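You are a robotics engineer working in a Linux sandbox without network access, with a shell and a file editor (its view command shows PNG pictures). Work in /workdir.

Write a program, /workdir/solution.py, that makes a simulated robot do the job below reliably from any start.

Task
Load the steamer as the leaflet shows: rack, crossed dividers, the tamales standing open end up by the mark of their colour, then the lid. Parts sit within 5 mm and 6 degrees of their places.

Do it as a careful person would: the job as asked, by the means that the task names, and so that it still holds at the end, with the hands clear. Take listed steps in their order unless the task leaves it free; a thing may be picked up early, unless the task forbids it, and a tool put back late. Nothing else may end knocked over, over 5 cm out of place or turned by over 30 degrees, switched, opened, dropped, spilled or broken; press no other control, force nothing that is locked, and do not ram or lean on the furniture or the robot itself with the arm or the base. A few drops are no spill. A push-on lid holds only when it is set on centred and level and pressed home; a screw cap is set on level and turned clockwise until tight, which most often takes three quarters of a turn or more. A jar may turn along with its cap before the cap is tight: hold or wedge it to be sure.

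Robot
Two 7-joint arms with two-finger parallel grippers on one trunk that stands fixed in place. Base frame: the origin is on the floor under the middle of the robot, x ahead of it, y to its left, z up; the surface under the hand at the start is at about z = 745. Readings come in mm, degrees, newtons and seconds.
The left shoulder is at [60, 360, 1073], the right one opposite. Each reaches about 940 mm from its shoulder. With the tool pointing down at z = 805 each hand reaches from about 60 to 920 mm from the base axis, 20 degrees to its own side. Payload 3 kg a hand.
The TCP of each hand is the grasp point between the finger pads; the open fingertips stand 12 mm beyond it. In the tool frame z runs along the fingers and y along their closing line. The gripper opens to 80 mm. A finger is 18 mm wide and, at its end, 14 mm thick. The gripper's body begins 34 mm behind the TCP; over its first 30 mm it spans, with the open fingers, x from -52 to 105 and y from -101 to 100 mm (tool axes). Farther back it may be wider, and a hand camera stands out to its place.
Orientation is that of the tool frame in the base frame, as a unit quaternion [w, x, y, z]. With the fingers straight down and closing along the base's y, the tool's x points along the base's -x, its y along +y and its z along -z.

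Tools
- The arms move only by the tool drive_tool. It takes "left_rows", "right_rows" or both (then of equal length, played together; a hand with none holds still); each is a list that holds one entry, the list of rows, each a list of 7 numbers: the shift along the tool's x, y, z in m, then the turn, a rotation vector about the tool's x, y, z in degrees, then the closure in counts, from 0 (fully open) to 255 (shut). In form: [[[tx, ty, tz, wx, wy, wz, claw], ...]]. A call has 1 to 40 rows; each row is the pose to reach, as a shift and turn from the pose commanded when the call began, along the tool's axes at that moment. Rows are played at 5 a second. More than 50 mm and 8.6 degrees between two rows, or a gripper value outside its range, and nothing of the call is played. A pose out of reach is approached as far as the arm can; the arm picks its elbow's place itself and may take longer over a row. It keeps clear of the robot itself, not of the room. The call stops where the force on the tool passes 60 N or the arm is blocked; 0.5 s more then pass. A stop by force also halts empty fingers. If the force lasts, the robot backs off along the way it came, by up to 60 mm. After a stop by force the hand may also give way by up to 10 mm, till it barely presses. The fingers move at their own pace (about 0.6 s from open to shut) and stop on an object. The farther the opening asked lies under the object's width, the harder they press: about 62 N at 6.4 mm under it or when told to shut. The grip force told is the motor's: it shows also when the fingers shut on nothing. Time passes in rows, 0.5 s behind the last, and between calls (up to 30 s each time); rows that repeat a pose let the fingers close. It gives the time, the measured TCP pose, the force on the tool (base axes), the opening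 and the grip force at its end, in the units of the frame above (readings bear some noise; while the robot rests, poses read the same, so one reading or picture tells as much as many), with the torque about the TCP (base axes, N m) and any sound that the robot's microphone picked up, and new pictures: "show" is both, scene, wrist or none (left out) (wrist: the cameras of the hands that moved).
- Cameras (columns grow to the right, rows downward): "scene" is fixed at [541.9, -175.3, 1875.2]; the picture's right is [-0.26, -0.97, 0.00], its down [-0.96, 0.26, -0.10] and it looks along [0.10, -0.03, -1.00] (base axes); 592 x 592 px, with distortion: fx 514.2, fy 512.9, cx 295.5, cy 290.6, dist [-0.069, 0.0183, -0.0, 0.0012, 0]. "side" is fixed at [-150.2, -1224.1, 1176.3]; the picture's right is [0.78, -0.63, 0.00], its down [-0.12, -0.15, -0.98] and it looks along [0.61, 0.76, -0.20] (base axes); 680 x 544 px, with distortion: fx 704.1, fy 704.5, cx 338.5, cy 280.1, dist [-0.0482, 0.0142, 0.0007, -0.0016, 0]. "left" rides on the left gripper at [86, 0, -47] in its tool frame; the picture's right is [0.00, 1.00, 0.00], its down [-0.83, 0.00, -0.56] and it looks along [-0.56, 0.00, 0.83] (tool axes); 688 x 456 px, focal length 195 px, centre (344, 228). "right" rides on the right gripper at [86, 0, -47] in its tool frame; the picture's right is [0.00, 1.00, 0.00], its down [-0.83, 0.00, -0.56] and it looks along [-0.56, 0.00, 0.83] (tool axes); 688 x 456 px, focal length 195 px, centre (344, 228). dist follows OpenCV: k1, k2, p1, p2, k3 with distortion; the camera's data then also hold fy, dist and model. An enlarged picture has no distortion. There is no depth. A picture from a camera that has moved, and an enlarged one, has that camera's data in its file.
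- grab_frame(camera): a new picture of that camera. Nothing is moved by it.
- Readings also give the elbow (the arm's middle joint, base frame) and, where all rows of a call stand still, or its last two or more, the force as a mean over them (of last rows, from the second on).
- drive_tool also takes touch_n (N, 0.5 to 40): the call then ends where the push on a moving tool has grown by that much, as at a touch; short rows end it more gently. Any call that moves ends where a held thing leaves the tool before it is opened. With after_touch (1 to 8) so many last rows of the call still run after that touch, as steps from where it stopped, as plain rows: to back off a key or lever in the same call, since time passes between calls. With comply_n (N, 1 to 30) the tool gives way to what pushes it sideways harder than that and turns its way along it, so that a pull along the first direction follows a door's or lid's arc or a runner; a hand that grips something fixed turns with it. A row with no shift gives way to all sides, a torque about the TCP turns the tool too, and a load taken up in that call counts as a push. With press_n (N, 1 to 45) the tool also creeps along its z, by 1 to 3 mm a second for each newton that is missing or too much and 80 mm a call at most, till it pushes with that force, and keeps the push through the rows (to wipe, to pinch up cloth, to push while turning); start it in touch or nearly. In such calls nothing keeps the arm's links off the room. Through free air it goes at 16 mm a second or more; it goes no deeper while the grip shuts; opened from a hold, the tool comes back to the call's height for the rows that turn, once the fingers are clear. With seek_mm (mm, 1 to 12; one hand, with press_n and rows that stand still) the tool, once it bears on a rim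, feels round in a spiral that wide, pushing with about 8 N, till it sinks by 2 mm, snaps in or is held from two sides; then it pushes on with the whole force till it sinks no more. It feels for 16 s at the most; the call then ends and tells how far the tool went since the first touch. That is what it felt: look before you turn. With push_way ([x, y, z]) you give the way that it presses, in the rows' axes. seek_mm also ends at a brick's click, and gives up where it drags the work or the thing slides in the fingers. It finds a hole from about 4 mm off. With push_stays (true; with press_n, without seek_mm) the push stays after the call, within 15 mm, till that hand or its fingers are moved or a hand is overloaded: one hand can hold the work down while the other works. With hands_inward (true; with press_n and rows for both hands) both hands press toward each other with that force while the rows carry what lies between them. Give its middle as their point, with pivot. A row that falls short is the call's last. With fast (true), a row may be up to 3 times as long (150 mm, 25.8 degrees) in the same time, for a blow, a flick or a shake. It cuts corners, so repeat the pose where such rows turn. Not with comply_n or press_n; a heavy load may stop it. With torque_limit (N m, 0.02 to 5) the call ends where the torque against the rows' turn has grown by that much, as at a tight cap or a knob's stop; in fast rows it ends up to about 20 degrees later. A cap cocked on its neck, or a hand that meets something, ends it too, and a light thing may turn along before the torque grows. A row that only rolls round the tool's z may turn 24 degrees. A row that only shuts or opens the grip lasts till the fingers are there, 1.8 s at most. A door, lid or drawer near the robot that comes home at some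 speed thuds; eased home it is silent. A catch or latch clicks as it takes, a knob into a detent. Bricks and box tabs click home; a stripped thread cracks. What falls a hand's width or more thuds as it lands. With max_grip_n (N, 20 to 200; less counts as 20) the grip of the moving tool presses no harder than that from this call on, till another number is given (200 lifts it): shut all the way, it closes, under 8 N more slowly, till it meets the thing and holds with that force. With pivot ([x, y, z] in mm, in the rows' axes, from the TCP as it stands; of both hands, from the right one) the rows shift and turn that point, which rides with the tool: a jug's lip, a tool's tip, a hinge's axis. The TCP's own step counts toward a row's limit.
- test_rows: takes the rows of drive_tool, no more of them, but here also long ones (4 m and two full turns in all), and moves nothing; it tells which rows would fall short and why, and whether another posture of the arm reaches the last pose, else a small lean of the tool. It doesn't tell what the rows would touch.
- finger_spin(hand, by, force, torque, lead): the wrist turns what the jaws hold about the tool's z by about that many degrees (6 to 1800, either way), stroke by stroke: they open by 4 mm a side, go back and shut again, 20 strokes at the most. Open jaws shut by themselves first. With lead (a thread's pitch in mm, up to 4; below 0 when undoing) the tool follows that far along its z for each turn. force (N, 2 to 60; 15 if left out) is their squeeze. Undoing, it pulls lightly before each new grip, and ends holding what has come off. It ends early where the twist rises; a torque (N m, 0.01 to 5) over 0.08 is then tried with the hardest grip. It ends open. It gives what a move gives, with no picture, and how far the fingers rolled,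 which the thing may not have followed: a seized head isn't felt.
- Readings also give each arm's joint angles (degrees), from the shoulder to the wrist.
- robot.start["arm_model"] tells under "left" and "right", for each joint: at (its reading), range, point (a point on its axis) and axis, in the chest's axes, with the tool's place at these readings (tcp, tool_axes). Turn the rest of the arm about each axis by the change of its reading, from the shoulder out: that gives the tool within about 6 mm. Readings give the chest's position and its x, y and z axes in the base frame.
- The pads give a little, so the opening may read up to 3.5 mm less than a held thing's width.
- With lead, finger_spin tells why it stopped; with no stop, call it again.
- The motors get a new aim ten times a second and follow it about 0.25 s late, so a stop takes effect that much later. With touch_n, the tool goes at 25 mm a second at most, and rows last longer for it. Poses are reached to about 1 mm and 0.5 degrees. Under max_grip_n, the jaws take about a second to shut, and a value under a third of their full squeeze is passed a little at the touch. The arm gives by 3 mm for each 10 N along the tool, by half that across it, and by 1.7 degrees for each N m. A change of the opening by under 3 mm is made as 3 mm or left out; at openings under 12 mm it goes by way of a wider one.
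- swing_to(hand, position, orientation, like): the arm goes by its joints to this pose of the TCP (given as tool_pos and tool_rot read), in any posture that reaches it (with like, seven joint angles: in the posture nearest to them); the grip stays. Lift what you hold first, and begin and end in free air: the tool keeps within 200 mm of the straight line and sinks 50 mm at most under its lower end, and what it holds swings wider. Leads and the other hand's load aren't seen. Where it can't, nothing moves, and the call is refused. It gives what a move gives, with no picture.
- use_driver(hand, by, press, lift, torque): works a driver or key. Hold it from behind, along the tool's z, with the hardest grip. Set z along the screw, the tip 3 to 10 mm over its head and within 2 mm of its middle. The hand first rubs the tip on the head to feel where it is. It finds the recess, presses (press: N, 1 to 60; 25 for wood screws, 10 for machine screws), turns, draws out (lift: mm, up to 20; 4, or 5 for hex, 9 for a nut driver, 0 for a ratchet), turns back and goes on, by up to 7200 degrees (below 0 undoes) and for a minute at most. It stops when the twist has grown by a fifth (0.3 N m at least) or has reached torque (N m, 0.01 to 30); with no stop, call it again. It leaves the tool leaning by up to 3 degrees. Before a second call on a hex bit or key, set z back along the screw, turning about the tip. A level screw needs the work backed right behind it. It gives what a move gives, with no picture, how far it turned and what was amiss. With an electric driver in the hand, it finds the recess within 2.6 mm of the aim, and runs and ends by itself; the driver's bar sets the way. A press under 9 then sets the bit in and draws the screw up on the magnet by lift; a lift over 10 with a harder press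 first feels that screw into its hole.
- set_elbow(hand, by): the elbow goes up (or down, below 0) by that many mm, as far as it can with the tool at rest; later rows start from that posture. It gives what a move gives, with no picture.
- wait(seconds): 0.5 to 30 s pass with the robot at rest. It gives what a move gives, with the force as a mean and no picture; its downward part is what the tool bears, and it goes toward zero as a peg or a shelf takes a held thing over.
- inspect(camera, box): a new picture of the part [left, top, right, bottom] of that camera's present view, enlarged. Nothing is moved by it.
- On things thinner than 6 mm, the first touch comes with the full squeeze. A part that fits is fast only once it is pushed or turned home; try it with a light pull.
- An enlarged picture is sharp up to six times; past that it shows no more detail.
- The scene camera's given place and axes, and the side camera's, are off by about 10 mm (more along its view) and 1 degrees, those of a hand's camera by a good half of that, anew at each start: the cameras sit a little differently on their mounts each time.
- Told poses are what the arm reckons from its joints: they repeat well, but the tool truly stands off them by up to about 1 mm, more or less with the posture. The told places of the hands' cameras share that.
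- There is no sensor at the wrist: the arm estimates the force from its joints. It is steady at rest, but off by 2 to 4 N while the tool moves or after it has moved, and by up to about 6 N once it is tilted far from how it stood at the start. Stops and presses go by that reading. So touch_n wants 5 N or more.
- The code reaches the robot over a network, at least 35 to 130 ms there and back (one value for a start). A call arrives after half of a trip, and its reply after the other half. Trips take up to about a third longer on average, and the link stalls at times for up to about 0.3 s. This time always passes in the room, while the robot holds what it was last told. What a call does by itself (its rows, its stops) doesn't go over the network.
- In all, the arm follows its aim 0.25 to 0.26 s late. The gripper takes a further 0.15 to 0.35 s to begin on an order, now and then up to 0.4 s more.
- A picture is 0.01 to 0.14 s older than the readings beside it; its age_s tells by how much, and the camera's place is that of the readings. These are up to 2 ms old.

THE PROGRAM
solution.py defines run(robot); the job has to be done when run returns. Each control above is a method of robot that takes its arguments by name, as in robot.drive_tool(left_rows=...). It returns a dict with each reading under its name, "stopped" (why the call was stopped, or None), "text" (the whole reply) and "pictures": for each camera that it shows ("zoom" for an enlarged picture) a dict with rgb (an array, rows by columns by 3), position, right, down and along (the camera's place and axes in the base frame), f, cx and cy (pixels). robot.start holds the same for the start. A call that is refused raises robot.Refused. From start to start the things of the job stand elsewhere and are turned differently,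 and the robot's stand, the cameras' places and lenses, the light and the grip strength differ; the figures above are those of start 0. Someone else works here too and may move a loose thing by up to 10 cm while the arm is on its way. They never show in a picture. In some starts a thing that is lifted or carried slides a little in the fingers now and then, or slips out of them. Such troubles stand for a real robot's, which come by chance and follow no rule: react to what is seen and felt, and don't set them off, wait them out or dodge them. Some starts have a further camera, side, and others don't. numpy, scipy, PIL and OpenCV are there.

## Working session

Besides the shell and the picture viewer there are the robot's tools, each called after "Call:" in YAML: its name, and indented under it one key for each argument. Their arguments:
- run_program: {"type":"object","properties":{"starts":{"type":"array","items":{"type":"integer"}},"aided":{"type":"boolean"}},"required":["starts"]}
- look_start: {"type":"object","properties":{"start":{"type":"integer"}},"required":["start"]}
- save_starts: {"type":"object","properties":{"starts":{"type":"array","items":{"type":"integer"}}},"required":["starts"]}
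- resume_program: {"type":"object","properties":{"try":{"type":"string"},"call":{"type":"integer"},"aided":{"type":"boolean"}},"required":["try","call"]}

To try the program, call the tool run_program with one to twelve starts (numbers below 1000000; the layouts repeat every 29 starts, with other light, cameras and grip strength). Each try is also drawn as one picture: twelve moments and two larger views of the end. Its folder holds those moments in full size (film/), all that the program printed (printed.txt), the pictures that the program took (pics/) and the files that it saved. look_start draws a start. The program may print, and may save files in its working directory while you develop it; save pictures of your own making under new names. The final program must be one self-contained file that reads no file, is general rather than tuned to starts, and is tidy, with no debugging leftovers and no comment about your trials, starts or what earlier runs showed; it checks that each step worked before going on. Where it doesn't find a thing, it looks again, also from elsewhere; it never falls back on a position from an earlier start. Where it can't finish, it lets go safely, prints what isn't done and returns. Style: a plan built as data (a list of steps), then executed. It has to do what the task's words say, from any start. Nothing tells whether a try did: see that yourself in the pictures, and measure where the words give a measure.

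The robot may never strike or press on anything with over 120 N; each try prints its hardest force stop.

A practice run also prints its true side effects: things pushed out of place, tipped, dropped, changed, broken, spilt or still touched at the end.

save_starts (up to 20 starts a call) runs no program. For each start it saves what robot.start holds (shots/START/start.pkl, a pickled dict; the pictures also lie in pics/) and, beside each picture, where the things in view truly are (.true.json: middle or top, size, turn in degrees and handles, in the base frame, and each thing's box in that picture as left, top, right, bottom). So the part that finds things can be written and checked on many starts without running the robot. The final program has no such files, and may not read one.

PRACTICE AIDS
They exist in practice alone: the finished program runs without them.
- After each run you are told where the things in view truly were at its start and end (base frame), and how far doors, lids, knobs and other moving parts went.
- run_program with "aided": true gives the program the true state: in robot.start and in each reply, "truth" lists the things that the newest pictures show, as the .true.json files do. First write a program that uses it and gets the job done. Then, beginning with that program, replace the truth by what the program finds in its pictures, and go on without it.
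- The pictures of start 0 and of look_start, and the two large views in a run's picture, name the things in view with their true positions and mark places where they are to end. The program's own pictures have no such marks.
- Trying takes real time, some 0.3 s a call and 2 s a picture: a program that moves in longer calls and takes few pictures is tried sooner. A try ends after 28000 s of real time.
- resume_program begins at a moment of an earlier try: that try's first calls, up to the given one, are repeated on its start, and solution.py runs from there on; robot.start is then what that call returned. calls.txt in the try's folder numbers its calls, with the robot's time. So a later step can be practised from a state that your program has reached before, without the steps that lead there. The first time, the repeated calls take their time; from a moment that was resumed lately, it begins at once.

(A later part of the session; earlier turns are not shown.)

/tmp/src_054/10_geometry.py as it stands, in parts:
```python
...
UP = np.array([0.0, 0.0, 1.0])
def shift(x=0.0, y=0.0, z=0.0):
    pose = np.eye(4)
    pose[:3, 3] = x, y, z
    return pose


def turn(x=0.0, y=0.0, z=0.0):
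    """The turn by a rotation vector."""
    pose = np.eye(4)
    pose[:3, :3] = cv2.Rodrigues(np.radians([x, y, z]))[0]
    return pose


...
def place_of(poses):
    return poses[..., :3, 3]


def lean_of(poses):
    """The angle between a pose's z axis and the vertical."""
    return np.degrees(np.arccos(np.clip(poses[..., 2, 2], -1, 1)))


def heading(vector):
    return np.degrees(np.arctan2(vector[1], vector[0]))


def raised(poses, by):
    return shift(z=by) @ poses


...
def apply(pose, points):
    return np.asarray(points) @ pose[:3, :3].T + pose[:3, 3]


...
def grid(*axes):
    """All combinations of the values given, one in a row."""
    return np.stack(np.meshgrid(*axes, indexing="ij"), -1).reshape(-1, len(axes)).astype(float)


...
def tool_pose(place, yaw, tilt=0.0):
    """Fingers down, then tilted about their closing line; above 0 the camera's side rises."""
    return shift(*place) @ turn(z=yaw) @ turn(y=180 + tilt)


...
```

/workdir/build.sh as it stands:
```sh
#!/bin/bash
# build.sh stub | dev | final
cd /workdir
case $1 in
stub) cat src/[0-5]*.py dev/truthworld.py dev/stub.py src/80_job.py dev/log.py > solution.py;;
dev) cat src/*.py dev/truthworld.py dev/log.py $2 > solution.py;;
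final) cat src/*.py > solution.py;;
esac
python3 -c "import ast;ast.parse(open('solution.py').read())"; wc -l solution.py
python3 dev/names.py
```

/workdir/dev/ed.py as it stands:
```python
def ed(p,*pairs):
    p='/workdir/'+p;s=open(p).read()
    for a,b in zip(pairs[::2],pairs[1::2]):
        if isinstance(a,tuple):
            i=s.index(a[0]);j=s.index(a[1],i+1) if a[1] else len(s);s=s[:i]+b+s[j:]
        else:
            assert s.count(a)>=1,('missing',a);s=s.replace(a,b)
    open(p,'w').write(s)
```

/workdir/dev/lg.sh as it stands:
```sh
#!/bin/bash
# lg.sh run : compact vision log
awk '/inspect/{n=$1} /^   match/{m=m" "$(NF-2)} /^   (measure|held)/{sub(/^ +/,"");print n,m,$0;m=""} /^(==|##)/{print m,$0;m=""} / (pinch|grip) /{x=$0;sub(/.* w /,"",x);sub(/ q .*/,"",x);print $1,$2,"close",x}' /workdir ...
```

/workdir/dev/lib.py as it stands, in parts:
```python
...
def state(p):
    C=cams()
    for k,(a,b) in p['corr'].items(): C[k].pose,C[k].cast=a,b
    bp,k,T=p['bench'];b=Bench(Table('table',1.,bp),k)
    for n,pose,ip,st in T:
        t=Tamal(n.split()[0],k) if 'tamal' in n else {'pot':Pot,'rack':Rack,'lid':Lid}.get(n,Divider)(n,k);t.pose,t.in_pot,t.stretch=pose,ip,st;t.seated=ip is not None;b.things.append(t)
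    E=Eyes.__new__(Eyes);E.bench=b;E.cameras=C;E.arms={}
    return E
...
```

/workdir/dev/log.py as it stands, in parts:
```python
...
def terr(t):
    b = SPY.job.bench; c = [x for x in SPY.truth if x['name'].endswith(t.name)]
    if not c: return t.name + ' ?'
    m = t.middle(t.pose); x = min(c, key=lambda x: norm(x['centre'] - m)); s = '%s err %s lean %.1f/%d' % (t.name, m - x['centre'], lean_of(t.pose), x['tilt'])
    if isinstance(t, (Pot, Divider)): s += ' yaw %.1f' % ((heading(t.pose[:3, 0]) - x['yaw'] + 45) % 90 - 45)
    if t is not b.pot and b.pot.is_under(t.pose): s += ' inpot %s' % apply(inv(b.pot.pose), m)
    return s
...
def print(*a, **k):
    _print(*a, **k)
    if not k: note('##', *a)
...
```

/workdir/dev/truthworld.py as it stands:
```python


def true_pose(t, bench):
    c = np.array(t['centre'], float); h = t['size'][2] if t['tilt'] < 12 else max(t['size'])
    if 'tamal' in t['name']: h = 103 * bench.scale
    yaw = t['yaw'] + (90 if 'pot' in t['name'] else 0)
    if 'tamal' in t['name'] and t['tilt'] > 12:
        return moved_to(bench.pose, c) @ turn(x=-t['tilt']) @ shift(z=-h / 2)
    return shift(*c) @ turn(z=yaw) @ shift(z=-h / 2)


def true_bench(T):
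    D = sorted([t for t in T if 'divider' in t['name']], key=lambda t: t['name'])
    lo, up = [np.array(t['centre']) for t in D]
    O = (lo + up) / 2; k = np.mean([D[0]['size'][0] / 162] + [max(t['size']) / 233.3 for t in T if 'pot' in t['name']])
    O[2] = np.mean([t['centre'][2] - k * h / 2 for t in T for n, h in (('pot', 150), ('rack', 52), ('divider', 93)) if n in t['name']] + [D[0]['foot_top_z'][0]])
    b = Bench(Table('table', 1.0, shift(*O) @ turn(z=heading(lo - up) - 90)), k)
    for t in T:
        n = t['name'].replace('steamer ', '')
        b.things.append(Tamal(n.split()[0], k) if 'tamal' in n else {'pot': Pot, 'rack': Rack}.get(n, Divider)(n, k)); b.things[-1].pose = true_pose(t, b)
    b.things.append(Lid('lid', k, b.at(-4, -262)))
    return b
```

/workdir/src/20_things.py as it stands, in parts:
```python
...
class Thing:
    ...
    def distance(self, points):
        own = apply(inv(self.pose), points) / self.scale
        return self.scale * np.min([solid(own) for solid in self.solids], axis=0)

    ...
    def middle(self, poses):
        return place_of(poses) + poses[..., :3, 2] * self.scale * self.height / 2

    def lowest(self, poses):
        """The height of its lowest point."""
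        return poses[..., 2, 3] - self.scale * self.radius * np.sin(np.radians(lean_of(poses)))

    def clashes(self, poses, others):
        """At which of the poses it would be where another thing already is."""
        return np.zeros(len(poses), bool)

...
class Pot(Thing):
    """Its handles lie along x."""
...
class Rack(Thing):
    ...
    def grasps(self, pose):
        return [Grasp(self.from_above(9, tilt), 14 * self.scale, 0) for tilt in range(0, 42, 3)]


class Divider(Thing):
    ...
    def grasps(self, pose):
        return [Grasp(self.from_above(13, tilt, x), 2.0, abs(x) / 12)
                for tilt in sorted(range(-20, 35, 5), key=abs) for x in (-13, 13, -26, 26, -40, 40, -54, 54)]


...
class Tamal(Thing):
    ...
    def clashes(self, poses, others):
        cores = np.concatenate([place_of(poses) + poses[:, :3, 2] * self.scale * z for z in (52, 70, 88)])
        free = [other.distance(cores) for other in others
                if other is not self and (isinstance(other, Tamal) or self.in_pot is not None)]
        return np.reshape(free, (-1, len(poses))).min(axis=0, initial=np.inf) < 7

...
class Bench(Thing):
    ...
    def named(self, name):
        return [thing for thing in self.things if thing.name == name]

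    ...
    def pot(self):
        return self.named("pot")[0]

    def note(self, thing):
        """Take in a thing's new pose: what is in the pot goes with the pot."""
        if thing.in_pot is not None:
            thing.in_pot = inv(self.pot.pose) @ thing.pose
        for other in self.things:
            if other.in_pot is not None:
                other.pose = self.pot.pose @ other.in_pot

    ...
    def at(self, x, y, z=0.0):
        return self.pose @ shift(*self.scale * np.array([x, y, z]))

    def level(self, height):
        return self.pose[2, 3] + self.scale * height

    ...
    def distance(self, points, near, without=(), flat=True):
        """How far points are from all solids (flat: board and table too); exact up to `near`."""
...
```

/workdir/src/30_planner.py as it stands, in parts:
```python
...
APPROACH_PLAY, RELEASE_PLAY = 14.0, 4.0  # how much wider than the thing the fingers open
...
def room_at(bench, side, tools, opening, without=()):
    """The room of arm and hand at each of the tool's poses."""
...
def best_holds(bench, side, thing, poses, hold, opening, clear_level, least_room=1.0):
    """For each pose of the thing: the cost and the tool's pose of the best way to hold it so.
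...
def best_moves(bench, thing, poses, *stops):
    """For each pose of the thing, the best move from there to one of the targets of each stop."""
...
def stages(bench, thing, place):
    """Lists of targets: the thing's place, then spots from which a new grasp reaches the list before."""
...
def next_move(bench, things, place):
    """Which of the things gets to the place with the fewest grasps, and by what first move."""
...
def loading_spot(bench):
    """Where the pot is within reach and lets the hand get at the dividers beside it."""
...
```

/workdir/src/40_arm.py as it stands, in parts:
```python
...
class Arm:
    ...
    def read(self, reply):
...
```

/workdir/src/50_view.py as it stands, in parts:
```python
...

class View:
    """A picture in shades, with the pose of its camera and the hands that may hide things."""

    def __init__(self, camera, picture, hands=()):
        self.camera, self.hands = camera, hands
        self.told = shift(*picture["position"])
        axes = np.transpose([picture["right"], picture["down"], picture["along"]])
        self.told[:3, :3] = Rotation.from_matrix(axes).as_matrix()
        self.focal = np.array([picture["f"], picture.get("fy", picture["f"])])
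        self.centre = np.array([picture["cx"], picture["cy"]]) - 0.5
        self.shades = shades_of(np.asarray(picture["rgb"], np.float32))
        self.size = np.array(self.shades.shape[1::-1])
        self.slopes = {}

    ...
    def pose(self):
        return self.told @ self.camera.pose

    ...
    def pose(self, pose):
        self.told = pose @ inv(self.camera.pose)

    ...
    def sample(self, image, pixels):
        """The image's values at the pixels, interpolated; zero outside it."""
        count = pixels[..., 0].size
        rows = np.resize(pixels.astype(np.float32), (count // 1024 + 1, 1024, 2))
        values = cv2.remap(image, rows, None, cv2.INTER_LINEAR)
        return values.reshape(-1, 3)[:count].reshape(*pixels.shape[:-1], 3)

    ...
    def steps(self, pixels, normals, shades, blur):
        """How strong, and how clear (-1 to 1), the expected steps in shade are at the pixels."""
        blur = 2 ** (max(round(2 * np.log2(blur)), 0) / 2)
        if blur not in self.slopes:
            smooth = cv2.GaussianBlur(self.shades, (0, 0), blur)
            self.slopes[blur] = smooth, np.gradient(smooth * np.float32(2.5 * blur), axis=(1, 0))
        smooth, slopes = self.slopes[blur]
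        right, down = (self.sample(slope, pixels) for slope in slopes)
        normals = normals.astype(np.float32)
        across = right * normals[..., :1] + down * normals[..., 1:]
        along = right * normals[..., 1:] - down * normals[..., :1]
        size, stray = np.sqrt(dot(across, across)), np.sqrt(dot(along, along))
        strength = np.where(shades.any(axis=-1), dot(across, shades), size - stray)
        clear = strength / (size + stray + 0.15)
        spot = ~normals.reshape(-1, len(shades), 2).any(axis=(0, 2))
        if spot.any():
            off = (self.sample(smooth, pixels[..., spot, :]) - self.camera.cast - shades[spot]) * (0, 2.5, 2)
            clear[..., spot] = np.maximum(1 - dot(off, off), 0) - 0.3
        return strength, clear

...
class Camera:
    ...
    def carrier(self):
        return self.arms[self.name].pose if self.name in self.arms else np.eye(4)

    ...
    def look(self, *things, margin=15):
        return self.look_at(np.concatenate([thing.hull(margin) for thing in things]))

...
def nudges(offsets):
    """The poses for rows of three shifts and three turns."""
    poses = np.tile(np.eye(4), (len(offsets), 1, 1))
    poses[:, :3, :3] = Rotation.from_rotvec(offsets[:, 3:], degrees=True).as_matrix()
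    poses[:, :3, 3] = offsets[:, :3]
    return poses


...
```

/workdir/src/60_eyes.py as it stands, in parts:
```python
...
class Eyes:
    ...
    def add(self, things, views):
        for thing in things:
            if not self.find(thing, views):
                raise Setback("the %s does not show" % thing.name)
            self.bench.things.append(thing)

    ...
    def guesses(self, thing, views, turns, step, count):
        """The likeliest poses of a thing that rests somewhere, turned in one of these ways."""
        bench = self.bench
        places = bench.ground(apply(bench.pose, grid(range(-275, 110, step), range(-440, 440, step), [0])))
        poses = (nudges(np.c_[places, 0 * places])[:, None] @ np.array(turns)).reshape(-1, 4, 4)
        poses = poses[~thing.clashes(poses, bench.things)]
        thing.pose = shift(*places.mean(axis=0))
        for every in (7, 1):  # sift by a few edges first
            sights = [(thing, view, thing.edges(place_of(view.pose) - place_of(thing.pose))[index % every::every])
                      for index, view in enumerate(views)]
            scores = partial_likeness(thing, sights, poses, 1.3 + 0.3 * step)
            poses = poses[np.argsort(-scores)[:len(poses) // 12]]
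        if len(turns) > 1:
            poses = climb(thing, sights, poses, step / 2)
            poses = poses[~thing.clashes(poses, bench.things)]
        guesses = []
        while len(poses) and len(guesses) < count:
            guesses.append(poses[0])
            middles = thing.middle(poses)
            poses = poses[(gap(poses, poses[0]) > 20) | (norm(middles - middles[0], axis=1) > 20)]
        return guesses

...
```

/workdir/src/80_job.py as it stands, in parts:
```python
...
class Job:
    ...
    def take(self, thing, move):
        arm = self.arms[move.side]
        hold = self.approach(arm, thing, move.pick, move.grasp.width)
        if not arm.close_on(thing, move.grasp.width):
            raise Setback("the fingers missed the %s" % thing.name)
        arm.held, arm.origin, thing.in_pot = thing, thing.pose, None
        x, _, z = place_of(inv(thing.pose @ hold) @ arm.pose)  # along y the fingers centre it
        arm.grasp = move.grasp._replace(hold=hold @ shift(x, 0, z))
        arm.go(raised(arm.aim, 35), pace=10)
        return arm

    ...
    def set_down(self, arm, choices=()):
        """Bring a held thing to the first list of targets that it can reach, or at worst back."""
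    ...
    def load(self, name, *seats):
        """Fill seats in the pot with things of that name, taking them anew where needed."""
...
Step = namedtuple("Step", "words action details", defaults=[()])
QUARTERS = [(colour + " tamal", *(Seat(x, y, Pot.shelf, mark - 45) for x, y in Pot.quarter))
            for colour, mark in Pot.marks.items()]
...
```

```bash
cd /workdir && for r in 056_start202 056_start204 056_start213; do echo $r; bash dev/lg.sh $r | awk '/== approach/{p=/pink/} p' | grep -v " m \(green\|red\|yellow\|lid\|pot\)" | awk '/== approach/{h=$0;n=0} /pink \[/{split($0,a,"/"); if(n==0 && a[2]+0>12){s=1;print h} else if(n==0) s=0; n++} s&&!/==/' | cut -c1-150 | head -24; done
```

```text
056_start202
 == approach pink left 21
525 0.40 m pink [-0.3 -1.7 1.3] 60.3/61
527 0.41 m pink [-0.3 -2. 1.2] 60.2/61
529 0.40 m pink [-0.5 -2.2 1.4] 60.5/61
533 802.1 close 35.0 0.1
534 803.4 close 32.1 1.2
535 804.5 close 39.2 0.0
536 805.7 close 34.1 0.1
537 806.9 close 31.7 2.5
538 808.1 close 38.5 0.1
539 809.2 close 34.5 0.1
540 810.5 close 31.9 1.4
541 811.6 close 38.9 0.0
542 812.7 close 33.9 0.0
543 814.0 close 31.5 3.6
553 0.32 held [6.8 -0.1 4.4] pink [0.2 0.8 2.1] 89.2/89
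556 0.30 held [6.3 0.1 4.5] pink [0. 0.1 1.6] 90.0/90
564 0.41 m pink [0.4 -0.7 2.6] 90.2/90
 == approach pink left 42
569 0.47 m pink [-0.6 -1. 2.5] 90.4/90
571 0.46 m pink [-0.8 -1. 2.3] 89.9/90
573 0.46 m pink [-0.7 -1.1 2.1] 90.4/90
576 903.7 close 35.4 0.0
577 905.0 close 32.3 0.1
056_start204
 == approach pink left 14
482 0.37 m pink [1. -1. 2.] 58.2/61
484 0.38 m pink [1. -1.2 2.] 57.5/61
486 0.38 m pink [1.2 -1.4 1.9] 57.8/61
489 732.7 close 35.0 0.5
490 733.9 close 32.2 1.5
491 735.1 close 39.2 0.1
492 736.2 close 34.2 0.2
493 737.5 close 31.9 3.7
503 0.36 held [5.9 -0. 6.3] pink [-0.4 -0.3 1.1] 90.6/92
506 0.34 held [5.8 -0. 6.3] pink [-0.5 -0.9 1.2] 90.0/92
516 0.39 m pink [0.6 0.2 2.1] 89.9/90
 == approach pink left 50
521 0.44 m pink [-0.3 0.3 1.7] 90.4/90
523 0.46 m pink [-0.3 0.1 0.7] 91.6/90
525 0.44 m pink [-3. -0.8 -1.5] 93.3/95
527 809.4 close 34.9 0.1
528 810.7 close 31.9 0.0
529 811.6 close 38.9 0.0
530 812.6 close 33.9 0.0
531 813.9 close 31.6 5.0
537 0.39 held [-6.3 -0. 0.6] pink [2. 1. 5.5] 0.2/0
544 0.42 held [-6.1 0.1 0.3] pink [1.7 0.4 5.5] 1.0/0
 ## stand each pink by its mark: the pink tamal does not go down
056_start213
 == approach pink left 50
601 0.38 m pink [0.4 -1. 2.4] 39.1/37
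603 0.39 m pink [0.4 -1.8 2.9] 39.1/37
605 0.40 m pink [0.2 -1.7 3.5] 38.9/37
607 968.5 close 36.9 0.0
608 969.8 close 33.9 0.1
609 970.9 close 39.9 0.1
610 971.9 close 36.0 0.0
611 973.1 close 33.3 0.7
612 974.1 close 40.2 0.1
613 975.2 close 35.1 0.0
614 976.4 close 32.7 0.4
615 977.6 close 39.6 0.0
616 978.5 close 34.8 0.1
617 979.3 close 34.8 0.1
618 980.0 close 34.8 0.0
619 980.8 close 34.8 0.1
620 982.1 close 39.6 0.1
621 983.0 close 34.8 0.1
622 983.8 close 34.8 0.1
623 984.5 close 34.8 0.0
624 985.3 close 34.8 0.0
625 986.2 close 38.7 0.0
626 987.4 close 34.8 0.1
```

```bash
cd /workdir && python3 - <<'E'
import sys;sys.path.insert(0,'dev')
from ed import ed
ed('src/50_view.py','''        if blur not in self.slopes:
            smooth = cv2.GaussianBlur(self.shades, (0, 0), blur)
            self.slopes[blur] = smooth, np.gradient(smooth * np.float32(2.5 * blur), axis=(1, 0))
        smooth, slopes = self.slopes[blur]
''','''        every = max(int(blur / 1.4), 1)  # a blurred picture needs fewer pixels
        if blur not in self.blurred:
            smooth = cv2.GaussianBlur(self.shades, (0, 0), blur)
            slopes = np.gradient(smooth * np.float32(2.5 * blur), axis=(1, 0))
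            self.blurred[blur] = [image[::every, ::every].copy() for image in (smooth, *slopes)]
        (smooth, *slopes), pixels = self.blurred[blur], pixels / every
''','self.slopes = {}','self.blurred = {}')
E
cat > dev/x3.py <<'E'
def upright(self):
    bench = self.bench
    place = bench.pot.place(QUARTERS[2][1])
    for _ in range(3):
        c = [t for t in bench.named("pink tamal") if t.fallen]
        if not c and not self.carrier(): return
        arm = self.carrier() or self.take(*next_move(bench, c, place))
        self.set_down(arm, stages(bench, arm.held, place))
_go = Arm.go
def go(self, *a, **k):
    _go(self, *a, **k)
    if self.held:
        SPY.job.eyes.look(self, self.held); note('   track', terr(self.held), self.squeeze)
Arm.go = go
PLAN = PLAN[:2] + [Step("stand up", upright)]
_run2 = run
def run(robot):
    _run2(robot)
    import resource
    print('rss', resource.getrusage(resource.RUSAGE_SELF).ru_maxrss // 1024, 'cpu %.0f' % time.process_time())
E
./build.sh dev dev/x3.py
```

```text
1892 solution.py
```

Call:
run_program:
  starts: [233,45,47]
  aided: true

```text
start 233: the program ran to its end; ended at 309 s after 140 calls; force stops 0; side effects: none; picture: runs/060_start233/film.png
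truly, at the start (base frame, mm): steamer pot middle [741.0, -203.0, 832.0], turned 88.0 degrees; steamer rack middle [887.0, 56.0, 783.0], turned -95.0 degrees; lower divider middle [871.0, -67.0, 803.0], turned -5.0 degrees; upper divider middle [848.0, -333.0, 803.0], turned -5.0 degrees; green tamal middle [664.0, -524.0, 808.0], turned 92.0 degrees; green tamal middle [649.0, -362.0, 808.0], turned -95.0 degrees; green tamal middle [752.0, 55.0, 808.0], turned -95.0 degrees; red tamal middle [709.0, -435.0, 808.0], turned -95.0 degrees; red tamal middle [746.0, -12.0, 808.0], turned -95.0 degrees; red tamal middle [692.0, 129.0, 808.0], turned -95.0 degrees; pink tamal middle [715.0, -368.0, 808.0], turned -95.0 degrees; pink tamal middle [764.0, 222.0, 789.0], turned -71.0 degrees; pink tamal middle [686.0, 61.0, 808.0], turned -95.0 degrees; yellow tamal middle [715.0, -586.0, 799.0], turned -64.0 degrees; yellow tamal middle [643.0, -430.0, 808.0], turned -95.0 degrees; yellow tamal middle [680.0, -6.0, 808.0], turned -95.0 degrees
truly, at the end (base frame, mm): steamer pot middle [721.0, -218.0, 832.0], turned 89.0 degrees; steamer rack middle [887.0, 56.0, 783.0], turned -95.0 degrees; lower divider middle [871.0, -67.0, 803.0], turned -5.0 degrees; upper divider middle [848.0, -333.0, 803.0], turned -5.0 degrees; green tamal middle [664.0, -524.0, 808.0], turned 92.0 degrees; green tamal middle [649.0, -362.0, 808.0], turned -95.0 degrees; green tamal middle [752.0, 55.0, 808.0], turned -95.0 degrees; red tamal middle [709.0, -435.0, 808.0], turned -95.0 degrees; red tamal middle [746.0, -12.0, 808.0], turned -95.0 degrees; red tamal middle [692.0, 129.0, 808.0], turned -95.0 degrees; pink tamal middle [715.0, -368.0, 808.0], turned -95.0 degrees; pink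 tamal middle [764.0, 222.0, 789.0], turned -71.0 degrees; pink tamal middle [686.0, 61.0, 808.0], turned -95.0 degrees; yellow tamal middle [715.0, -586.0, 799.0], turned -64.0 degrees; yellow tamal middle [643.0, -430.0, 808.0], turned -95.0 degrees; yellow tamal middle [680.0, -6.0, 808.0], turned -95.0 degrees
stand up: no grasp brings the pink tamal to its place
stand up: no grasp brings the pink tamal to its place
stand up: no grasp brings the pink tamal to its place
stand up: no grasp brings the pink tamal to its place
stand up: no grasp brings the pink tamal to its place
Not done: stand up
rss 766 cpu 200

start 45: the program ran to its end; ended at 342 s after 161 calls; force stops 0; side effects: none; picture: runs/060_start45/film.png
truly, at the start (base frame, mm): steamer pot middle [777.0, -157.0, 832.0], turned 94.0 degrees; steamer rack middle [857.0, 90.0, 782.0], turned -91.0 degrees; lower divider middle [850.0, -36.0, 803.0], turned -1.0 degrees; upper divider middle [843.0, -308.0, 803.0], turned -1.0 degrees; green tamal middle [635.0, -575.0, 798.0], turned -113.0 degrees; green tamal middle [643.0, -351.0, 808.0], turned -91.0 degrees; green tamal middle [720.0, 81.0, 808.0], turned -91.0 degrees; red tamal middle [709.0, -421.0, 808.0], turned -91.0 degrees; red tamal middle [719.0, 12.0, 808.0], turned -91.0 degrees; red tamal middle [655.0, 151.0, 808.0], turned -91.0 degrees; pink tamal middle [710.0, -352.0, 808.0], turned -91.0 degrees; pink tamal middle [800.0, 241.0, 790.0], turned 74.0 degrees; pink tamal middle [653.0, 82.0, 808.0], turned -91.0 degrees; yellow tamal middle [699.0, -536.0, 808.0], turned 130.0 degrees; yellow tamal middle [642.0, -420.0, 808.0], turned -91.0 degrees; yellow tamal middle [652.0, 13.0, 808.0],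 turned -91.0 degrees
truly, at the end (base frame, mm): steamer pot middle [708.0, -184.0, 832.0], turned 95.0 degrees; steamer rack middle [857.0, 90.0, 782.0], turned -91.0 degrees; lower divider middle [850.0, -36.0, 803.0], turned -1.0 degrees; upper divider middle [843.0, -308.0, 803.0], turned -1.0 degrees; green tamal middle [635.0, -575.0, 798.0], turned -113.0 degrees; green tamal middle [643.0, -351.0, 808.0], turned -91.0 degrees; green tamal middle [720.0, 81.0, 808.0], turned -91.0 degrees; red tamal middle [709.0, -421.0, 808.0], turned -91.0 degrees; red tamal middle [719.0, 12.0, 808.0], turned -91.0 degrees; red tamal middle [655.0, 151.0, 808.0], turned -91.0 degrees; pink tamal middle [710.0, -352.0, 808.0], turned -91.0 degrees; pink tamal middle [800.0, 241.0, 790.0], turned 74.0 degrees; pink tamal middle [653.0, 82.0, 808.0], turned -91.0 degrees; yellow tamal middle [699.0, -536.0, 808.0], turned 130.0 degrees; yellow tamal middle [642.0, -420.0, 808.0], turned -91.0 degrees; yellow tamal middle [652.0, 13.0, 808.0], turned -91.0 degrees
stand up: no grasp brings the pink tamal to its place
stand up: no grasp brings the pink tamal to its place
stand up: no grasp brings the pink tamal to its place
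stand up: no grasp brings the pink tamal to its place
stand up: no grasp brings the pink tamal to its place
Not done: stand up
rss 758 cpu 216

start 47: the program ran to its end; ended at 434 s after 169 calls; force stops 0; side effects: none; picture: runs/060_start47/film.png
truly, at the start (base frame, mm): steamer pot middle [742.0, -76.0, 844.0], turned -87.0 degrees; steamer rack middle [836.0, 207.0, 792.0], turned -85.0 degrees; lower divider middle [842.0, 76.0, 814.0], turned 5.0 degrees; upper divider middle [865.0, -206.0, 814.0], turned 5.0 degrees; green tamal middle [726.0, -488.0, 809.0], turned 84.0 degrees; green tamal middle [662.0, -272.0, 819.0], turned -85.0 degrees; green tamal middle [695.0, 182.0, 819.0], turned -85.0 degrees; red tamal middle [738.0, -338.0, 819.0], turned -85.0 degrees; red tamal middle [701.0, 111.0, 819.0], turned -85.0 degrees; red tamal middle [620.0, 248.0, 819.0], turned -85.0 degrees; pink tamal middle [732.0, -267.0, 819.0], turned -85.0 degrees; pink tamal middle [711.0, 345.0, 809.0], turned -133.0 degrees; pink tamal middle [626.0, 177.0, 819.0], turned -85.0 degrees; yellow tamal middle [840.0, -449.0, 819.0], turned 0.0 degrees; yellow tamal middle [668.0, -344.0, 819.0], turned -85.0 degrees; yellow tamal middle [632.0, 105.0, 819.0], turned -85.0 degrees
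truly, at the end (base frame, mm): steamer pot middle [711.0, -63.0, 844.0], turned -88.0 degrees; steamer rack middle [836.0, 207.0, 792.0], turned -85.0 degrees; lower divider middle [842.0, 76.0, 814.0], turned 5.0 degrees; upper divider middle [865.0, -206.0, 814.0], turned 5.0 degrees; green tamal middle [726.0, -488.0, 809.0], turned 84.0 degrees; green tamal middle [662.0, -272.0, 819.0], turned -85.0 degrees; green tamal middle [695.0, 182.0, 819.0], turned -85.0 degrees; red tamal middle [738.0, -338.0, 819.0], turned -85.0 degrees; red tamal middle [701.0, 111.0, 819.0], turned -85.0 degrees; red tamal middle [620.0, 248.0, 819.0], turned -85.0 degrees; pink tamal middle [732.0, -267.0, 819.0], turned -85.0 degrees; pink tamal middle [711.0, 345.0, 809.0], turned -133.0 degrees; pink tamal middle [626.0, 177.0, 819.0], turned -85.0 degrees; yellow tamal middle [840.0, -449.0, 819.0], turned 0.0 degrees; yellow tamal middle [668.0, -344.0, 819.0], turned -85.0 degrees; yellow tamal middle [632.0, 105.0, 819.0], turned -85.0 degrees
stand up: no grasp brings the pink tamal to its place
stand up: no grasp brings the pink tamal to its place
stand up: no grasp brings the pink tamal to its place
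stand up: no grasp brings the pink tamal to its place
stand up: no grasp brings the pink tamal to its place
Not done: stand up
rss 803 cpu 348
```

```bash
cd /workdir; for r in 060_start233; do echo $r; grep -E "track|==|##|held|measure pink|swing|tuck" runs/$r/log.txt | awk '/== approach pink/{p=1} p' | sed -E 's/ +/ /g;s/pink tamal//' | cut -c1-140 | head -60; done
```

```text
060_start233
```

```bash
cd /workdir && python3 - <<'E'
import sys;sys.path.insert(0,'dev')
from ed import ed
ed('src/50_view.py','''self.blurred[blur] = [image[::every, ::every].copy() for image in (smooth, *slopes)]''',
'''self.blurred[blur] = [np.int16(image[::every, ::every] / FINEST_SHADE) for image in (smooth, *slopes)]''',
'''        right, down = (self.sample(slope, pixels) for slope in slopes)''','''        right, down = (FINEST_SHADE * self.sample(slope, pixels) for slope in slopes)''',
'''            off = (self.sample(smooth, pixels[..., spot, :]) - self.camera.cast - shades[spot]) * (0, 2.5, 2)
''','''            seen = FINEST_SHADE * self.sample(smooth, pixels[..., spot, :])
            off = (seen - self.camera.cast - shades[spot]) * (0, 2.5, 2)
''','''class View:
''','''FINEST_SHADE = np.float32(1 / 2048)


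class View:
''')
ed('src/60_eyes.py','''        poses = (nudges(np.c_[places, 0 * places])[:, None] @ np.array(turns)).reshape(-1, 4, 4)
        poses = poses[~thing.clashes(poses, bench.things)]
''','''        poses = nudges(np.c_[places, 0 * places]) @ np.array(turns)[:, None]
        poses = np.concatenate([some[~thing.clashes(some, bench.things)] for some in poses])
''')
E
cat src/15_edges.py | head -30; cd dev; export OMP_NUM_THREADS=1; rm ../runs/060_start233/cal2.pk; time timeout 500 python3 mem.py 060_start233 | grep -v "^\["| uniq | tail -4; cd ..
python3 - <<'E'
s=open('dev/x4.py').read().replace('PLAN = [Step("restore", restore, ("060_start233",)), PLAN[-1]]','PLAN = [Step("restore", restore, ("060_start233",)), PLAN[-1]]\n')+open('dev/x3.py').read()
open('dev/x5.py','w').write(s)
E
./build.sh dev dev/x5.py
```

```text
# ---------------------------------------------------------------------------
# Edges, by which things are known in pictures. An edge is four vectors: a
# point, the way along it, the way inward, and how the inner side differs in
# shade (lightness, red against green, yellow against blue). One with no way
# along it is a spot on a surface, with the shade that this surface has.
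# ---------------------------------------------------------------------------

def shades_of(rgb):
    red, green, blue = np.moveaxis(np.log(rgb + 15), -1, 0)
    return np.stack([1.3 * np.log(rgb.mean(axis=-1) + 30), 2 * (red - green), red + green - 2 * blue], -1)


UNLIKE, LIGHTER, DARKER = (0, 0, 0), (1, 0, 0), (-1, 0, 0)


def edges_of(points, along, inward, shade=UNLIKE):
    return np.stack(np.broadcast_arrays(points, along, inward, unit(np.array(shade))), -2).reshape(-1, 4, 3)


def stretch(start, end, count):
    """Points on a straight line, short of its ends, and its direction."""
    return np.linspace(start, end, count + 2)[1:-1], np.subtract(end, start)


def circle(radius, z, angles):
    """Points on a level circle and its directions there."""
    return ring(radius, z, angles), ring(1, 0, np.add(angles, 90))

green 401 401
red 401 401
pink 494 428
yellow 494 428
1908 solution.py
real	1m2.513s
user	1m2.276s
sys	0m0.269s
```

Call:
resume_program:
  try: "058_start233"
  call: 558
  aided: true

```text
start 233: the program ran to its end; ended at 1375 s after 366 calls; force stops 0; side effects: none; picture: runs/061_start233/film.png
truly, at the start (base frame, mm): steamer pot middle [741.0, -203.0, 832.0], turned 88.0 degrees; steamer rack middle [887.0, 56.0, 783.0], turned -95.0 degrees; lower divider middle [871.0, -67.0, 803.0], turned -5.0 degrees; upper divider middle [848.0, -333.0, 803.0], turned -5.0 degrees; green tamal middle [664.0, -524.0, 808.0], turned 92.0 degrees; green tamal middle [649.0, -362.0, 808.0], turned -95.0 degrees; green tamal middle [752.0, 55.0, 808.0], turned -95.0 degrees; red tamal middle [709.0, -435.0, 808.0], turned -95.0 degrees; red tamal middle [746.0, -12.0, 808.0], turned -95.0 degrees; red tamal middle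 [692.0, 129.0, 808.0], turned -95.0 degrees; pink tamal middle [715.0, -368.0, 808.0], turned -95.0 degrees; pink tamal middle [764.0, 222.0, 789.0], turned -71.0 degrees; pink tamal middle [686.0, 61.0, 808.0], turned -95.0 degrees; yellow tamal middle [715.0, -586.0, 799.0], turned -64.0 degrees; yellow tamal middle [643.0, -430.0, 808.0], turned -95.0 degrees; yellow tamal middle [680.0, -6.0, 808.0], turned -95.0 degrees
truly, at the end (base frame, mm): steamer pot middle [722.0, -217.0, 832.0], turned 89.0 degrees; steamer rack middle [722.0, -217.0, 786.0], turned -95.0 degrees; lower divider middle [722.0, -216.0, 833.0], turned 89.0 degrees; upper divider middle [722.0, -217.0, 833.0], turned 179.0 degrees; green tamal middle [703.0, -155.0, 838.0], turned -147.0 degrees; green tamal middle [662.0, -194.0, 838.0], turned 145.0 degrees; green tamal middle [697.0, -190.0, 838.0], turned 83.0 degrees; red tamal middle [700.0, -278.0, 838.0], turned 174.0 degrees; red tamal middle [663.0, -235.0, 838.0], turned -76.0 degrees; red tamal middle [695.0, -242.0, 838.0], turned 174.0 degrees; pink tamal middle [740.0, -278.0, 838.0], turned -76.0 degrees; pink tamal middle [766.0, 230.0, 797.0], turned -71.0 degrees; pink tamal middle [784.0, -239.0, 838.0], turned -104.0 degrees; yellow tamal middle [715.0, -586.0, 799.0], turned -64.0 degrees; yellow tamal middle [644.0, -430.0, 808.0], turned -95.0 degrees; yellow tamal middle [680.0, -6.0, 808.0], turned -95.0 degrees
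stand up: no grasp brings the pink tamal to its place
stand up: the pink tamal is not where it should be
stand up: the pink tamal is not where it should be
stand up: the pink tamal is not where it should be
stand up: the pink tamal is not where it should be
Not done: stand up
  ! 332 left lower bring set_down [-1.  -1.4 -1. ] ['stopped in row 9 (left hand): the force on the too']
  ! 349 left leave_off [-1.7 -0.9 -1.4] ['stopped in row 21 (left hand): the force on the to']
rss 287 cpu 80
```

```bash
cd /workdir; r=$(ls runs | tail -1); echo $r; grep -E "track|==|##|held|measure pink|swing|tuck" runs/$r/log.txt | awk '/== approach pink/{p=1} p' | sed -E 's/ +/ /g;s/pink tamal//' | cut -c1-140 | head -50
```

```text
061_start233
== approach  left lean 14
31 1016.2 l tuck_elbow cross travel [ 651.9 171.9 1000.7] F [-1.2 -3.4 -1.3] w 45.9 0.0 q [ 16 18 4 105 -9 60 86]
32 1017.5 l tuck_elbow cross travel [652. 173.2 999.7] F [-0.2 -0.8 -1.5] w 45.9 0.1 q [ 30 18 -12 105 -3 59 82]
 measure  err [-0.3 -1.7 1.2] lean 51.2/53
 measure  err [ 0.2 -2. 1.3] lean 50.5/53
 measure  err [ 0.7 -1.8 0.7] lean 51.7/53
 track  err [-0.2 -1.4 1. ] lean 51.7/55 2.3
 track  err [ 0.7 3.1 12.2] lean 51.7/87 1.1
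 track  err [ 1.4 3.1 12.2] lean 51.7/87 1.8
 track  err [ 1.4 2.9 12. ] lean 51.7/87 1.4
 track  err [ 1.2 3. 12.8] lean 51.7/87 1.4
 track  err [ 1.4 3.6 12.1] lean 51.7/87 1.4
 track  err [ 1.1 2.7 12. ] lean 51.7/87 1.2
 track  err [ 4. 1.3 12.6] lean 56.2/92 1.7
73 1072.5 l tuck_elbow cross travel [753.1 163.3 982.8] F [ 0.3 -2.2 -1.8] w 31.3 1.7 q [ 29 38 -15 77 -2 68 56]
 track  err [ 3.8 -3.1 11.8] lean 59.8/95 1.6
76 1076.3 l tuck_elbow cross travel [768.9 143.7 978.5] F [-0.1 -3.6 -1.5] w 31.3 2.0 q [ 29 38 -13 78 -4 60 8]
 track  err [-0.2 -7.4 10.8] lean 67.2/102 1.2
79 1080.2 l tuck_elbow cross travel [784.1 124.2 974.1] F [ 1.5 -2.5 -2.1] w 31.3 1.7 q [ 30 40 -13 79 -6 53 -40]
 track  err [-5.3 -7.4 9. ] lean 79.7/114 1.4
82 1083.9 l tuck_elbow cross travel [799.7 105.2 970.1] F [-1.3 -2.1 -1.8] w 31.3 1.8 q [ 31 41 -13 78 -8 46 -87]
 track  err [-9.7 -2.3 7. ] lean 90.2/126 1.2
85 1087.6 l tuck_elbow cross travel [815. 86.4 965.6] F [-1.9 -2.8 -2.2] w 31.3 1.3 q [ 30 43 -10 78 -14 39 -132]
 track  err [-10.2 -3. 6.9] lean 90.1/126 1.4
 track  err [-10.5 -2.9 7.2] lean 90.1/126 1.4
 track  err [-10.7 -2.7 6.9] lean 90.1/126 1.6
92 1092.0 l tuck_elbow cross travel [839.5 96.8 955.4] F [ 0.2 -3.8 -2.6] w 31.3 0.9 q [ 30 49 -14 71 -8 41 -137]
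 track  err [-9.9 -2.5 6.8] lean 90.1/126 1.2
 track  err [-9.6 -3. 7.3] lean 90.1/126 1.4
 track  err [-9.5 -3. 7.8] lean 90.2/126 1.1
99 inspect left measure_held bring set_down
100 inspect right look_across measure_held bring
## stand up: the  is not where it should be
 track  err [-9.7 -2.5 7.1] lean 89.8/126 1.7
 track  err [-10.1 -2.3 7.2] lean 90.0/126 1.5
 track  err [-10. -2.3 6.7] lean 90.0/126 1.6
 track  err [-9.6 -3.1 7.2] lean 90.0/126 1.5
 track  err [-10.2 -2.9 7.2] lean 89.9/126 1.6
 track  err [-8.2 -3.7 8.6] lean 83.9/119 1.5
 track  err [-6.1 -5.1 10.3] lean 72.8/106 1.1
 track  err [ 0.3 -0.2 12.9] lean 39.1/75 1.5
 track  err [ 0.4 -0.7 12.8] lean 38.8/75 1.1
 track  err [ 0.3 -0.8 12.3] lean 38.9/75 1.6
 track  err [-4.3 -4.6 11. ] lean 59.3/93 1.1
 track  err [-7.7 -4.5 9.4] lean 72.9/106 1.0
 track  err [-8.5 -4.3 8.1] lean 84.1/119 1.6
138 1145.7 l tuck_elbow cross travel [ 703.3 109.1 1000.8] F [-2. -3.2 -2.3] w 31.3 0.9 q [ 33 20 -12 110 -13 30 -108]
 track  err [-9.8 -3.1 7.5] lean 89.9/126 1.1
 track  err [-10.1 -3.3 7.2] lean 89.9/126 1.4
143 1150.1 l tuck_elbow cross travel [790.6 77. 975.3] F [-1.5 -2.3 -1. ] w 31.3 1.6 q [ 35 39 -15 84 -11 38 -133]
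```

```bash
cd /workdir && python3 - <<'E'
import sys;sys.path.insert(0,'dev')
from ed import ed
ed('src/20_things.py','''    def clashes(self, poses, others):
        """At which''','''    def way_out(self):
        """The shift by which it is first lifted."""
        return 35 * UP

    def clashes(self, poses, others):
        """At which''','''    def clashes(self, poses, others):
        cores''','''    def way_out(self):
        axis = self.pose[:3, 2]  # it would drag on what it leans against
        return super().way_out() - self.fallen * 30 * axis[2] * axis * [1, 1, 0]

    def clashes(self, poses, others):
        cores''')
ed('src/80_job.py','arm.go(raised(arm.aim, 35), pace=10)','arm.go(shift(*way_out) @ arm.aim, pace=10)',
'''        arm.held, arm.origin, thing.in_pot = thing, thing.pose, None
''','''        way_out = thing.way_out()
        arm.held, arm.origin, thing.in_pot = thing, thing.pose, None
''')
E
cat > dev/lean.py <<'E'
# pick margins for leaning tamales as found in recorded runs
from lib import *
import os
def get(run):
    p=pickle.load(open(sorted(glob.glob('/workdir/runs/%s/p0*.pkl'%run))[int(sys.argv[1])],'rb'));E=state(p);b=E.bench
    f='/workdir/runs/%s/cal2.pk'%run
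    if os.path.exists(f): b.table.pose=pickle.load(open(f,'rb'))[1]
    b.things=[t for t in b.things if t.name in('pot','lid','yellow tamal') or 'tamal' in t.name and t.fallen]
    return b,b.named('pink tamal')[0]
for run in sys.argv[2:]:
    b,t=get(run);print(run,'lean %.0f'%lean_of(t.pose),'low %.1f'%(t.lowest(t.pose)-b.level(0)),apply(inv(b.table.pose),t.middle(t.pose)),heading(t.pose[:3,2]))
    for g in t.grasps(t.pose):
        o=[]
        for least in (1,):
            c,tool=best_holds(b,'left',t,t.pose[None],g.hold,g.width+APPROACH_PLAY,b.level(113),.5)
            if c[0]<np.inf: print('  z %.0f ang %.0f'%(place_of(g.hold)[2],np.sign(g.hold[2,0])*(180-lean_of(g.hold))),'room %.1f lean %.0f'%(room_at(b,'left',tool,g.width+APPROACH_PLAY,[t])[0],180-lean_of(tool[0])),end=';')
    print()
E
cd dev; export OMP_NUM_THREADS=1; python3 lean.py -1 060_start233; python3 lean.py 14 056_start202 056_start204 056_start213
```

```text
060_start233 lean 49 low -12.9 [-133.09  412.94   34.22] 87.27165189111707
  z 47 ang -64 room 0.8 lean 15;  z 46 ang 96 room 1.4 lean 47;  z 45 ang 104 room 0.6 lean 55;  z 59 ang -64 room 0.6 lean 15;  z 58 ang 96 room 1.9 lean 47;  z 57 ang 104 room 3.7 lean 55;
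056_start202 lean 60 low -11.8 [-61.24 409.85  28.21] 82.81358119305828
  z 47 ang -72 room 1.2 lean 13;  z 47 ang -80 room 1.6 lean 21;  z 46 ang -88 room 1.0 lean 28;  z 46 ang -96 room 0.6 lean 36;  z 45 ang 104 room 3.5 lean 44;  z 45 ang 112 room 3.6 lean 53;  z 59 ang -80 room 1.7 lean 21;  z 58 ang -88 room 1.1 lean 28;  z 58 ang -96 room 0.6 lean 36;  z 57 ang 104 room 0.9 lean 44;  z 57 ang 112 room 2.8 lean 52;
056_start204 lean 58 low -12.9 [-133.2   410.67   28.64] 84.9988324280304
  z 47 ang -72 room 1.2 lean 14;  z 47 ang -80 room 0.9 lean 26;  z 59 ang -72 room 1.1 lean 14;  z 59 ang -80 room 1.0 lean 26;  z 57 ang 104 room 1.7 lean 46;  z 57 ang 112 room 3.1 lean 54;
056_start213 lean 38 low -10.2 [-90.69 426.19  57.37] 85.55058668773785
  z 49 ang 88 room 1.8 lean 50;  z 48 ang 96 room 0.9 lean 58;  z 61 ang 96 room 3.3 lean 58;
```

```bash
cd /workdir && cat > dev/lean.py <<'E'
# pick margins for leaning tamales as found in recorded runs
from lib import *
import os,surv
def get(run):
    f='/workdir/runs/%s/lean.pk'%run
    if not os.path.exists(f):
        E,views,T=surv.load(run);b=E.bench;E.add([Tamal(c,b.scale) for c in 3*list(Pot.marks)],views)
        pickle.dump(dict(corr={},bench=(b.pose,b.scale,[(t.name,t.pose,t.in_pot,t.stretch) for t in b.things]),table=b.table.pose),open(f,'wb'))
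    p=pickle.load(open(f,'rb'));b=state(p).bench;b.table.pose=p['table']
    b.pot.pose=loading_spot(b)
    b.things=[t for t in b.things if t.name in('pot','lid','yellow tamal') or 'tamal' in t.name and t.fallen]
    return b,b.named('pink tamal')[0]
def one(run):
    b,t=get(run);o='%s lean %.0f %s %.0f\n'%(run,lean_of(t.pose),apply(inv(b.table.pose),t.middle(t.pose)).round(),heading(t.pose[:3,2]))
    for z in (40,46,52,58,64):
      o+='  z%d:'%z
      for ang in [*range(-112,-35,4),*range(60,130,4)]:
        hold=tool_pose((0,0,z*t.scale),0,ang)@shift(z=-3);w=32*t.scale+APPROACH_PLAY
        r=[x for x in (.5,.7,1,1.3,1.7,2.2,3) if best_holds(b,'left',t,t.pose[None],hold,w,b.level(113),x)[0][0]<np.inf]
        if r: o+=' %d:%.1f'%(ang,max(r))
      o+='\n'
    return o
if __name__=='__main__':
    from multiprocessing import Pool
    for r in Pool(2).imap(one,sys.argv[1:]): print(r,end='',flush=True)
E
cd dev; export OMP_NUM_THREADS=1; timeout 570 python3 lean.py 060_start233 060_start45 060_start47 056_start213 028_start53 056_start204
```

```text
060_start233 lean 51 [-133.  413.   34.] 86
  z40: -72:0.5 -68:0.7 -64:1.0 -60:1.0 92:2.2 96:0.7
  z46: -76:0.5 -72:0.5 -68:0.7 -64:1.0 -60:0.7 92:1.0 96:1.7 100:0.5 108:0.7
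  z52: -76:0.5 -72:0.5 -68:0.7 -64:1.0 96:1.7 100:2.2 104:1.7 108:2.2
  z58: -80:0.5 -76:0.5 -72:0.7 -68:0.7 96:0.7 100:2.2 104:3.0 108:3.0
  z64: -84:0.5 -80:0.5 -76:0.5 -72:0.5 100:1.3 104:3.0 108:3.0
060_start45 lean 50 [-56. 412.  37.] 90
  z40: -72:0.5 88:1.3 92:3.0 96:3.0 100:2.2 104:1.3
  z46: 92:1.7 96:3.0 100:3.0 104:3.0 108:0.7
  z52: 92:1.0 96:2.2 100:3.0 104:3.0 108:1.3
  z58: -76:0.5 96:1.3 100:3.0 104:3.0 108:1.7
  z64: 96:0.5 100:2.2 104:3.0 108:2.2
060_start47 lean 31 [-106.  423.   46.] 93
  z40: 76:1.0 80:2.2 84:1.3 88:1.0
  z46: 80:2.2 84:3.0 88:1.7
  z52: 80:1.3 84:3.0 88:2.2
  z58: 80:0.7 84:2.2 88:3.0
  z64: 84:1.7 88:3.0
056_start213 lean 38 [-91. 426.  57.] 86
  z40: -68:0.5 -64:0.5 -60:1.0 -56:1.3 84:1.0 88:1.7 92:0.5
  z46: -68:0.5 -64:0.5 -60:1.0 -56:0.5 88:1.7 92:1.3 96:0.7
  z52: -68:0.5 -64:0.7 -60:0.7 88:1.0 92:2.2 96:1.3
  z58: -72:0.5 -68:0.5 -64:0.7 92:1.7 96:3.0
  z64: -88:0.5 -72:0.5 -68:0.5 92:1.0 96:2.2
028_start53 lean 51 [-60. 412.  36.] 93
  z40: -72:0.5 88:0.7 92:2.2 96:3.0 100:3.0 104:3.0 108:1.7
  z46: -72:0.5 92:1.3 96:3.0 100:3.0 104:3.0 108:3.0
  z52: -72:0.5 96:2.2 100:3.0 104:3.0 108:3.0
  z58: -76:0.5 96:1.0 100:3.0 104:3.0 108:3.0
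  z64: -76:0.5 100:1.7 104:3.0 108:3.0
056_start204 lean 58 [-133.  411.   28.] 85
  z40: -80:0.7 -76:0.7 -72:1.0 -68:1.3 -64:0.5 96:1.3 100:0.5
  z46: -84:0.5 -80:0.7 -76:1.0 -72:1.0 -68:1.3 100:1.7
  z52: -84:0.5 -80:0.7 -76:1.0 -72:1.3 -68:0.7 100:0.7 104:1.7 108:1.3 112:1.3 116:1.3
  z58: -84:0.7 -80:0.7 -76:1.0 -72:0.7 104:1.3 108:3.0 112:3.0 116:2.2
  z64: -88:0.5 -84:0.7 -80:0.7 -76:0.7 108:2.2 112:3.0 116:3.0
```

```bash
cd /workdir/dev && cat > lean2.py <<'E'
from lean import *
def two(run):
    b,t=get(run);o=run
    for i in (3,1):
        t0=time.process_time();place=b.pot.place(QUARTERS[2][i])
        for L in stages(b,t,place):
            m=best_moves(b,t,[t.pose],L)[0];o+=' | %d %.1f'%(len(L),m.cost)
            if m.cost<np.inf: o+=' z%.0f ang %.0f'%(place_of(m.grasp.hold)[2],np.sign(m.grasp.hold[2,0])*(180-lean_of(m.grasp.hold)))
        o+=' %.0fs;'%(time.process_time()-t0)
    return o
from multiprocessing import Pool
for r in Pool(2).imap(two,sys.argv[1:]): print(r,flush=True)
E
export OMP_NUM_THREADS=1; timeout 570 python3 lean2.py 060_start233 060_start45 060_start47 056_start213 028_start53 056_start204
```

```text
060_start233 | 1 inf | 53 inf | 9 16.8 z47 ang -64 10s; | 1 inf | 53 inf | 9 19.2 z47 ang -64 10s;
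060_start45 | 1 inf | 64 inf | 17 21.5 z59 ang 96 12s; | 1 inf | 54 inf | 17 23.0 z59 ang 96 12s;
060_start47 | 1 inf | 57 inf | 21 12.3 z49 ang 80 15s; | 1 inf | 57 inf | 21 12.9 z49 ang 80 14s;
056_start213 | 1 inf | 63 inf | 19 12.5 z49 ang 88 15s; | 1 inf | 62 inf | 19 13.1 z49 ang 88 14s;
028_start53 | 1 inf | 62 inf | 21 11.8 z45 ang 96 14s; | 1 inf | 62 inf | 21 13.3 z45 ang 96 15s;
056_start204 | 1 inf | 53 inf | 9 18.7 z47 ang -72 9s; | 1 inf | 53 inf | 9 21.1 z47 ang -72 9s;
```

```bash
cd /workdir/dev && cat > lean3.py <<'E'
from lean import *
def two(run):
    b,t=get(run);o=run;place=b.pot.place(QUARTERS[2][3]);S=stages(b,t,place);next(S);U=next(S)
    length=t.scale*t.height;flat = shift(z=t.scale * t.radius) @ turn(y=90) @ shift(z=-length / 2)
    G=grid(range(-195, 30, 27), range(-300, 341, 20),range(0,360,15))
    spots=np.array([b.at(x,y)@turn(z=w)@flat for x,y,w in G])
    axes = np.array([apply(spot, np.outer(np.linspace(0, length, 6), UP)) for spot in spots]);axes[..., 2] = b.level(24)
    free = b.distance(axes.reshape(-1, 3), 60, [t], flat=False).reshape(len(spots), -1).min(1);k=free>22;G,spots,free=G[k],spots[k],free[k]
    M=best_moves(b,t,list(spots),U);k=np.array([m.cost<np.inf for m in M]);M=[m for m in M if m.cost<np.inf];G,spots,free=G[k],spots[k],free[k]
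    hold=tool_pose((0,0,58*t.scale),0,104)@shift(z=-3)
    c,_=best_holds(b,'left',t,np.array([raised(s,1) for s in spots]),hold,32*t.scale+4,b.level(160))
    o+=' %d spots, %d ok\n'%(len(G),(c<np.inf).sum())
    for g,f,m,x in list(zip(G,free,M,c)):
        if x<np.inf: o+=' %s f%.0f %s %.0f %.0f;'%(g.astype(int),f,m.side[0],m.cost,x)
    return o[:1500]
from multiprocessing import Pool
for r in Pool(2).imap(two,sys.argv[1:]): print(r,flush=True)
E
export OMP_NUM_THREADS=1; timeout 570 python3 lean3.py 060_start233 060_start45
```

```text
060_start233 58 spots, 0 ok

060_start45 90 spots, 3 ok
 [-60 220  90] f26 l 12 6; [-60 220 105] f28 l 8 6; [-60 240 105] f38 l 13 6;
```

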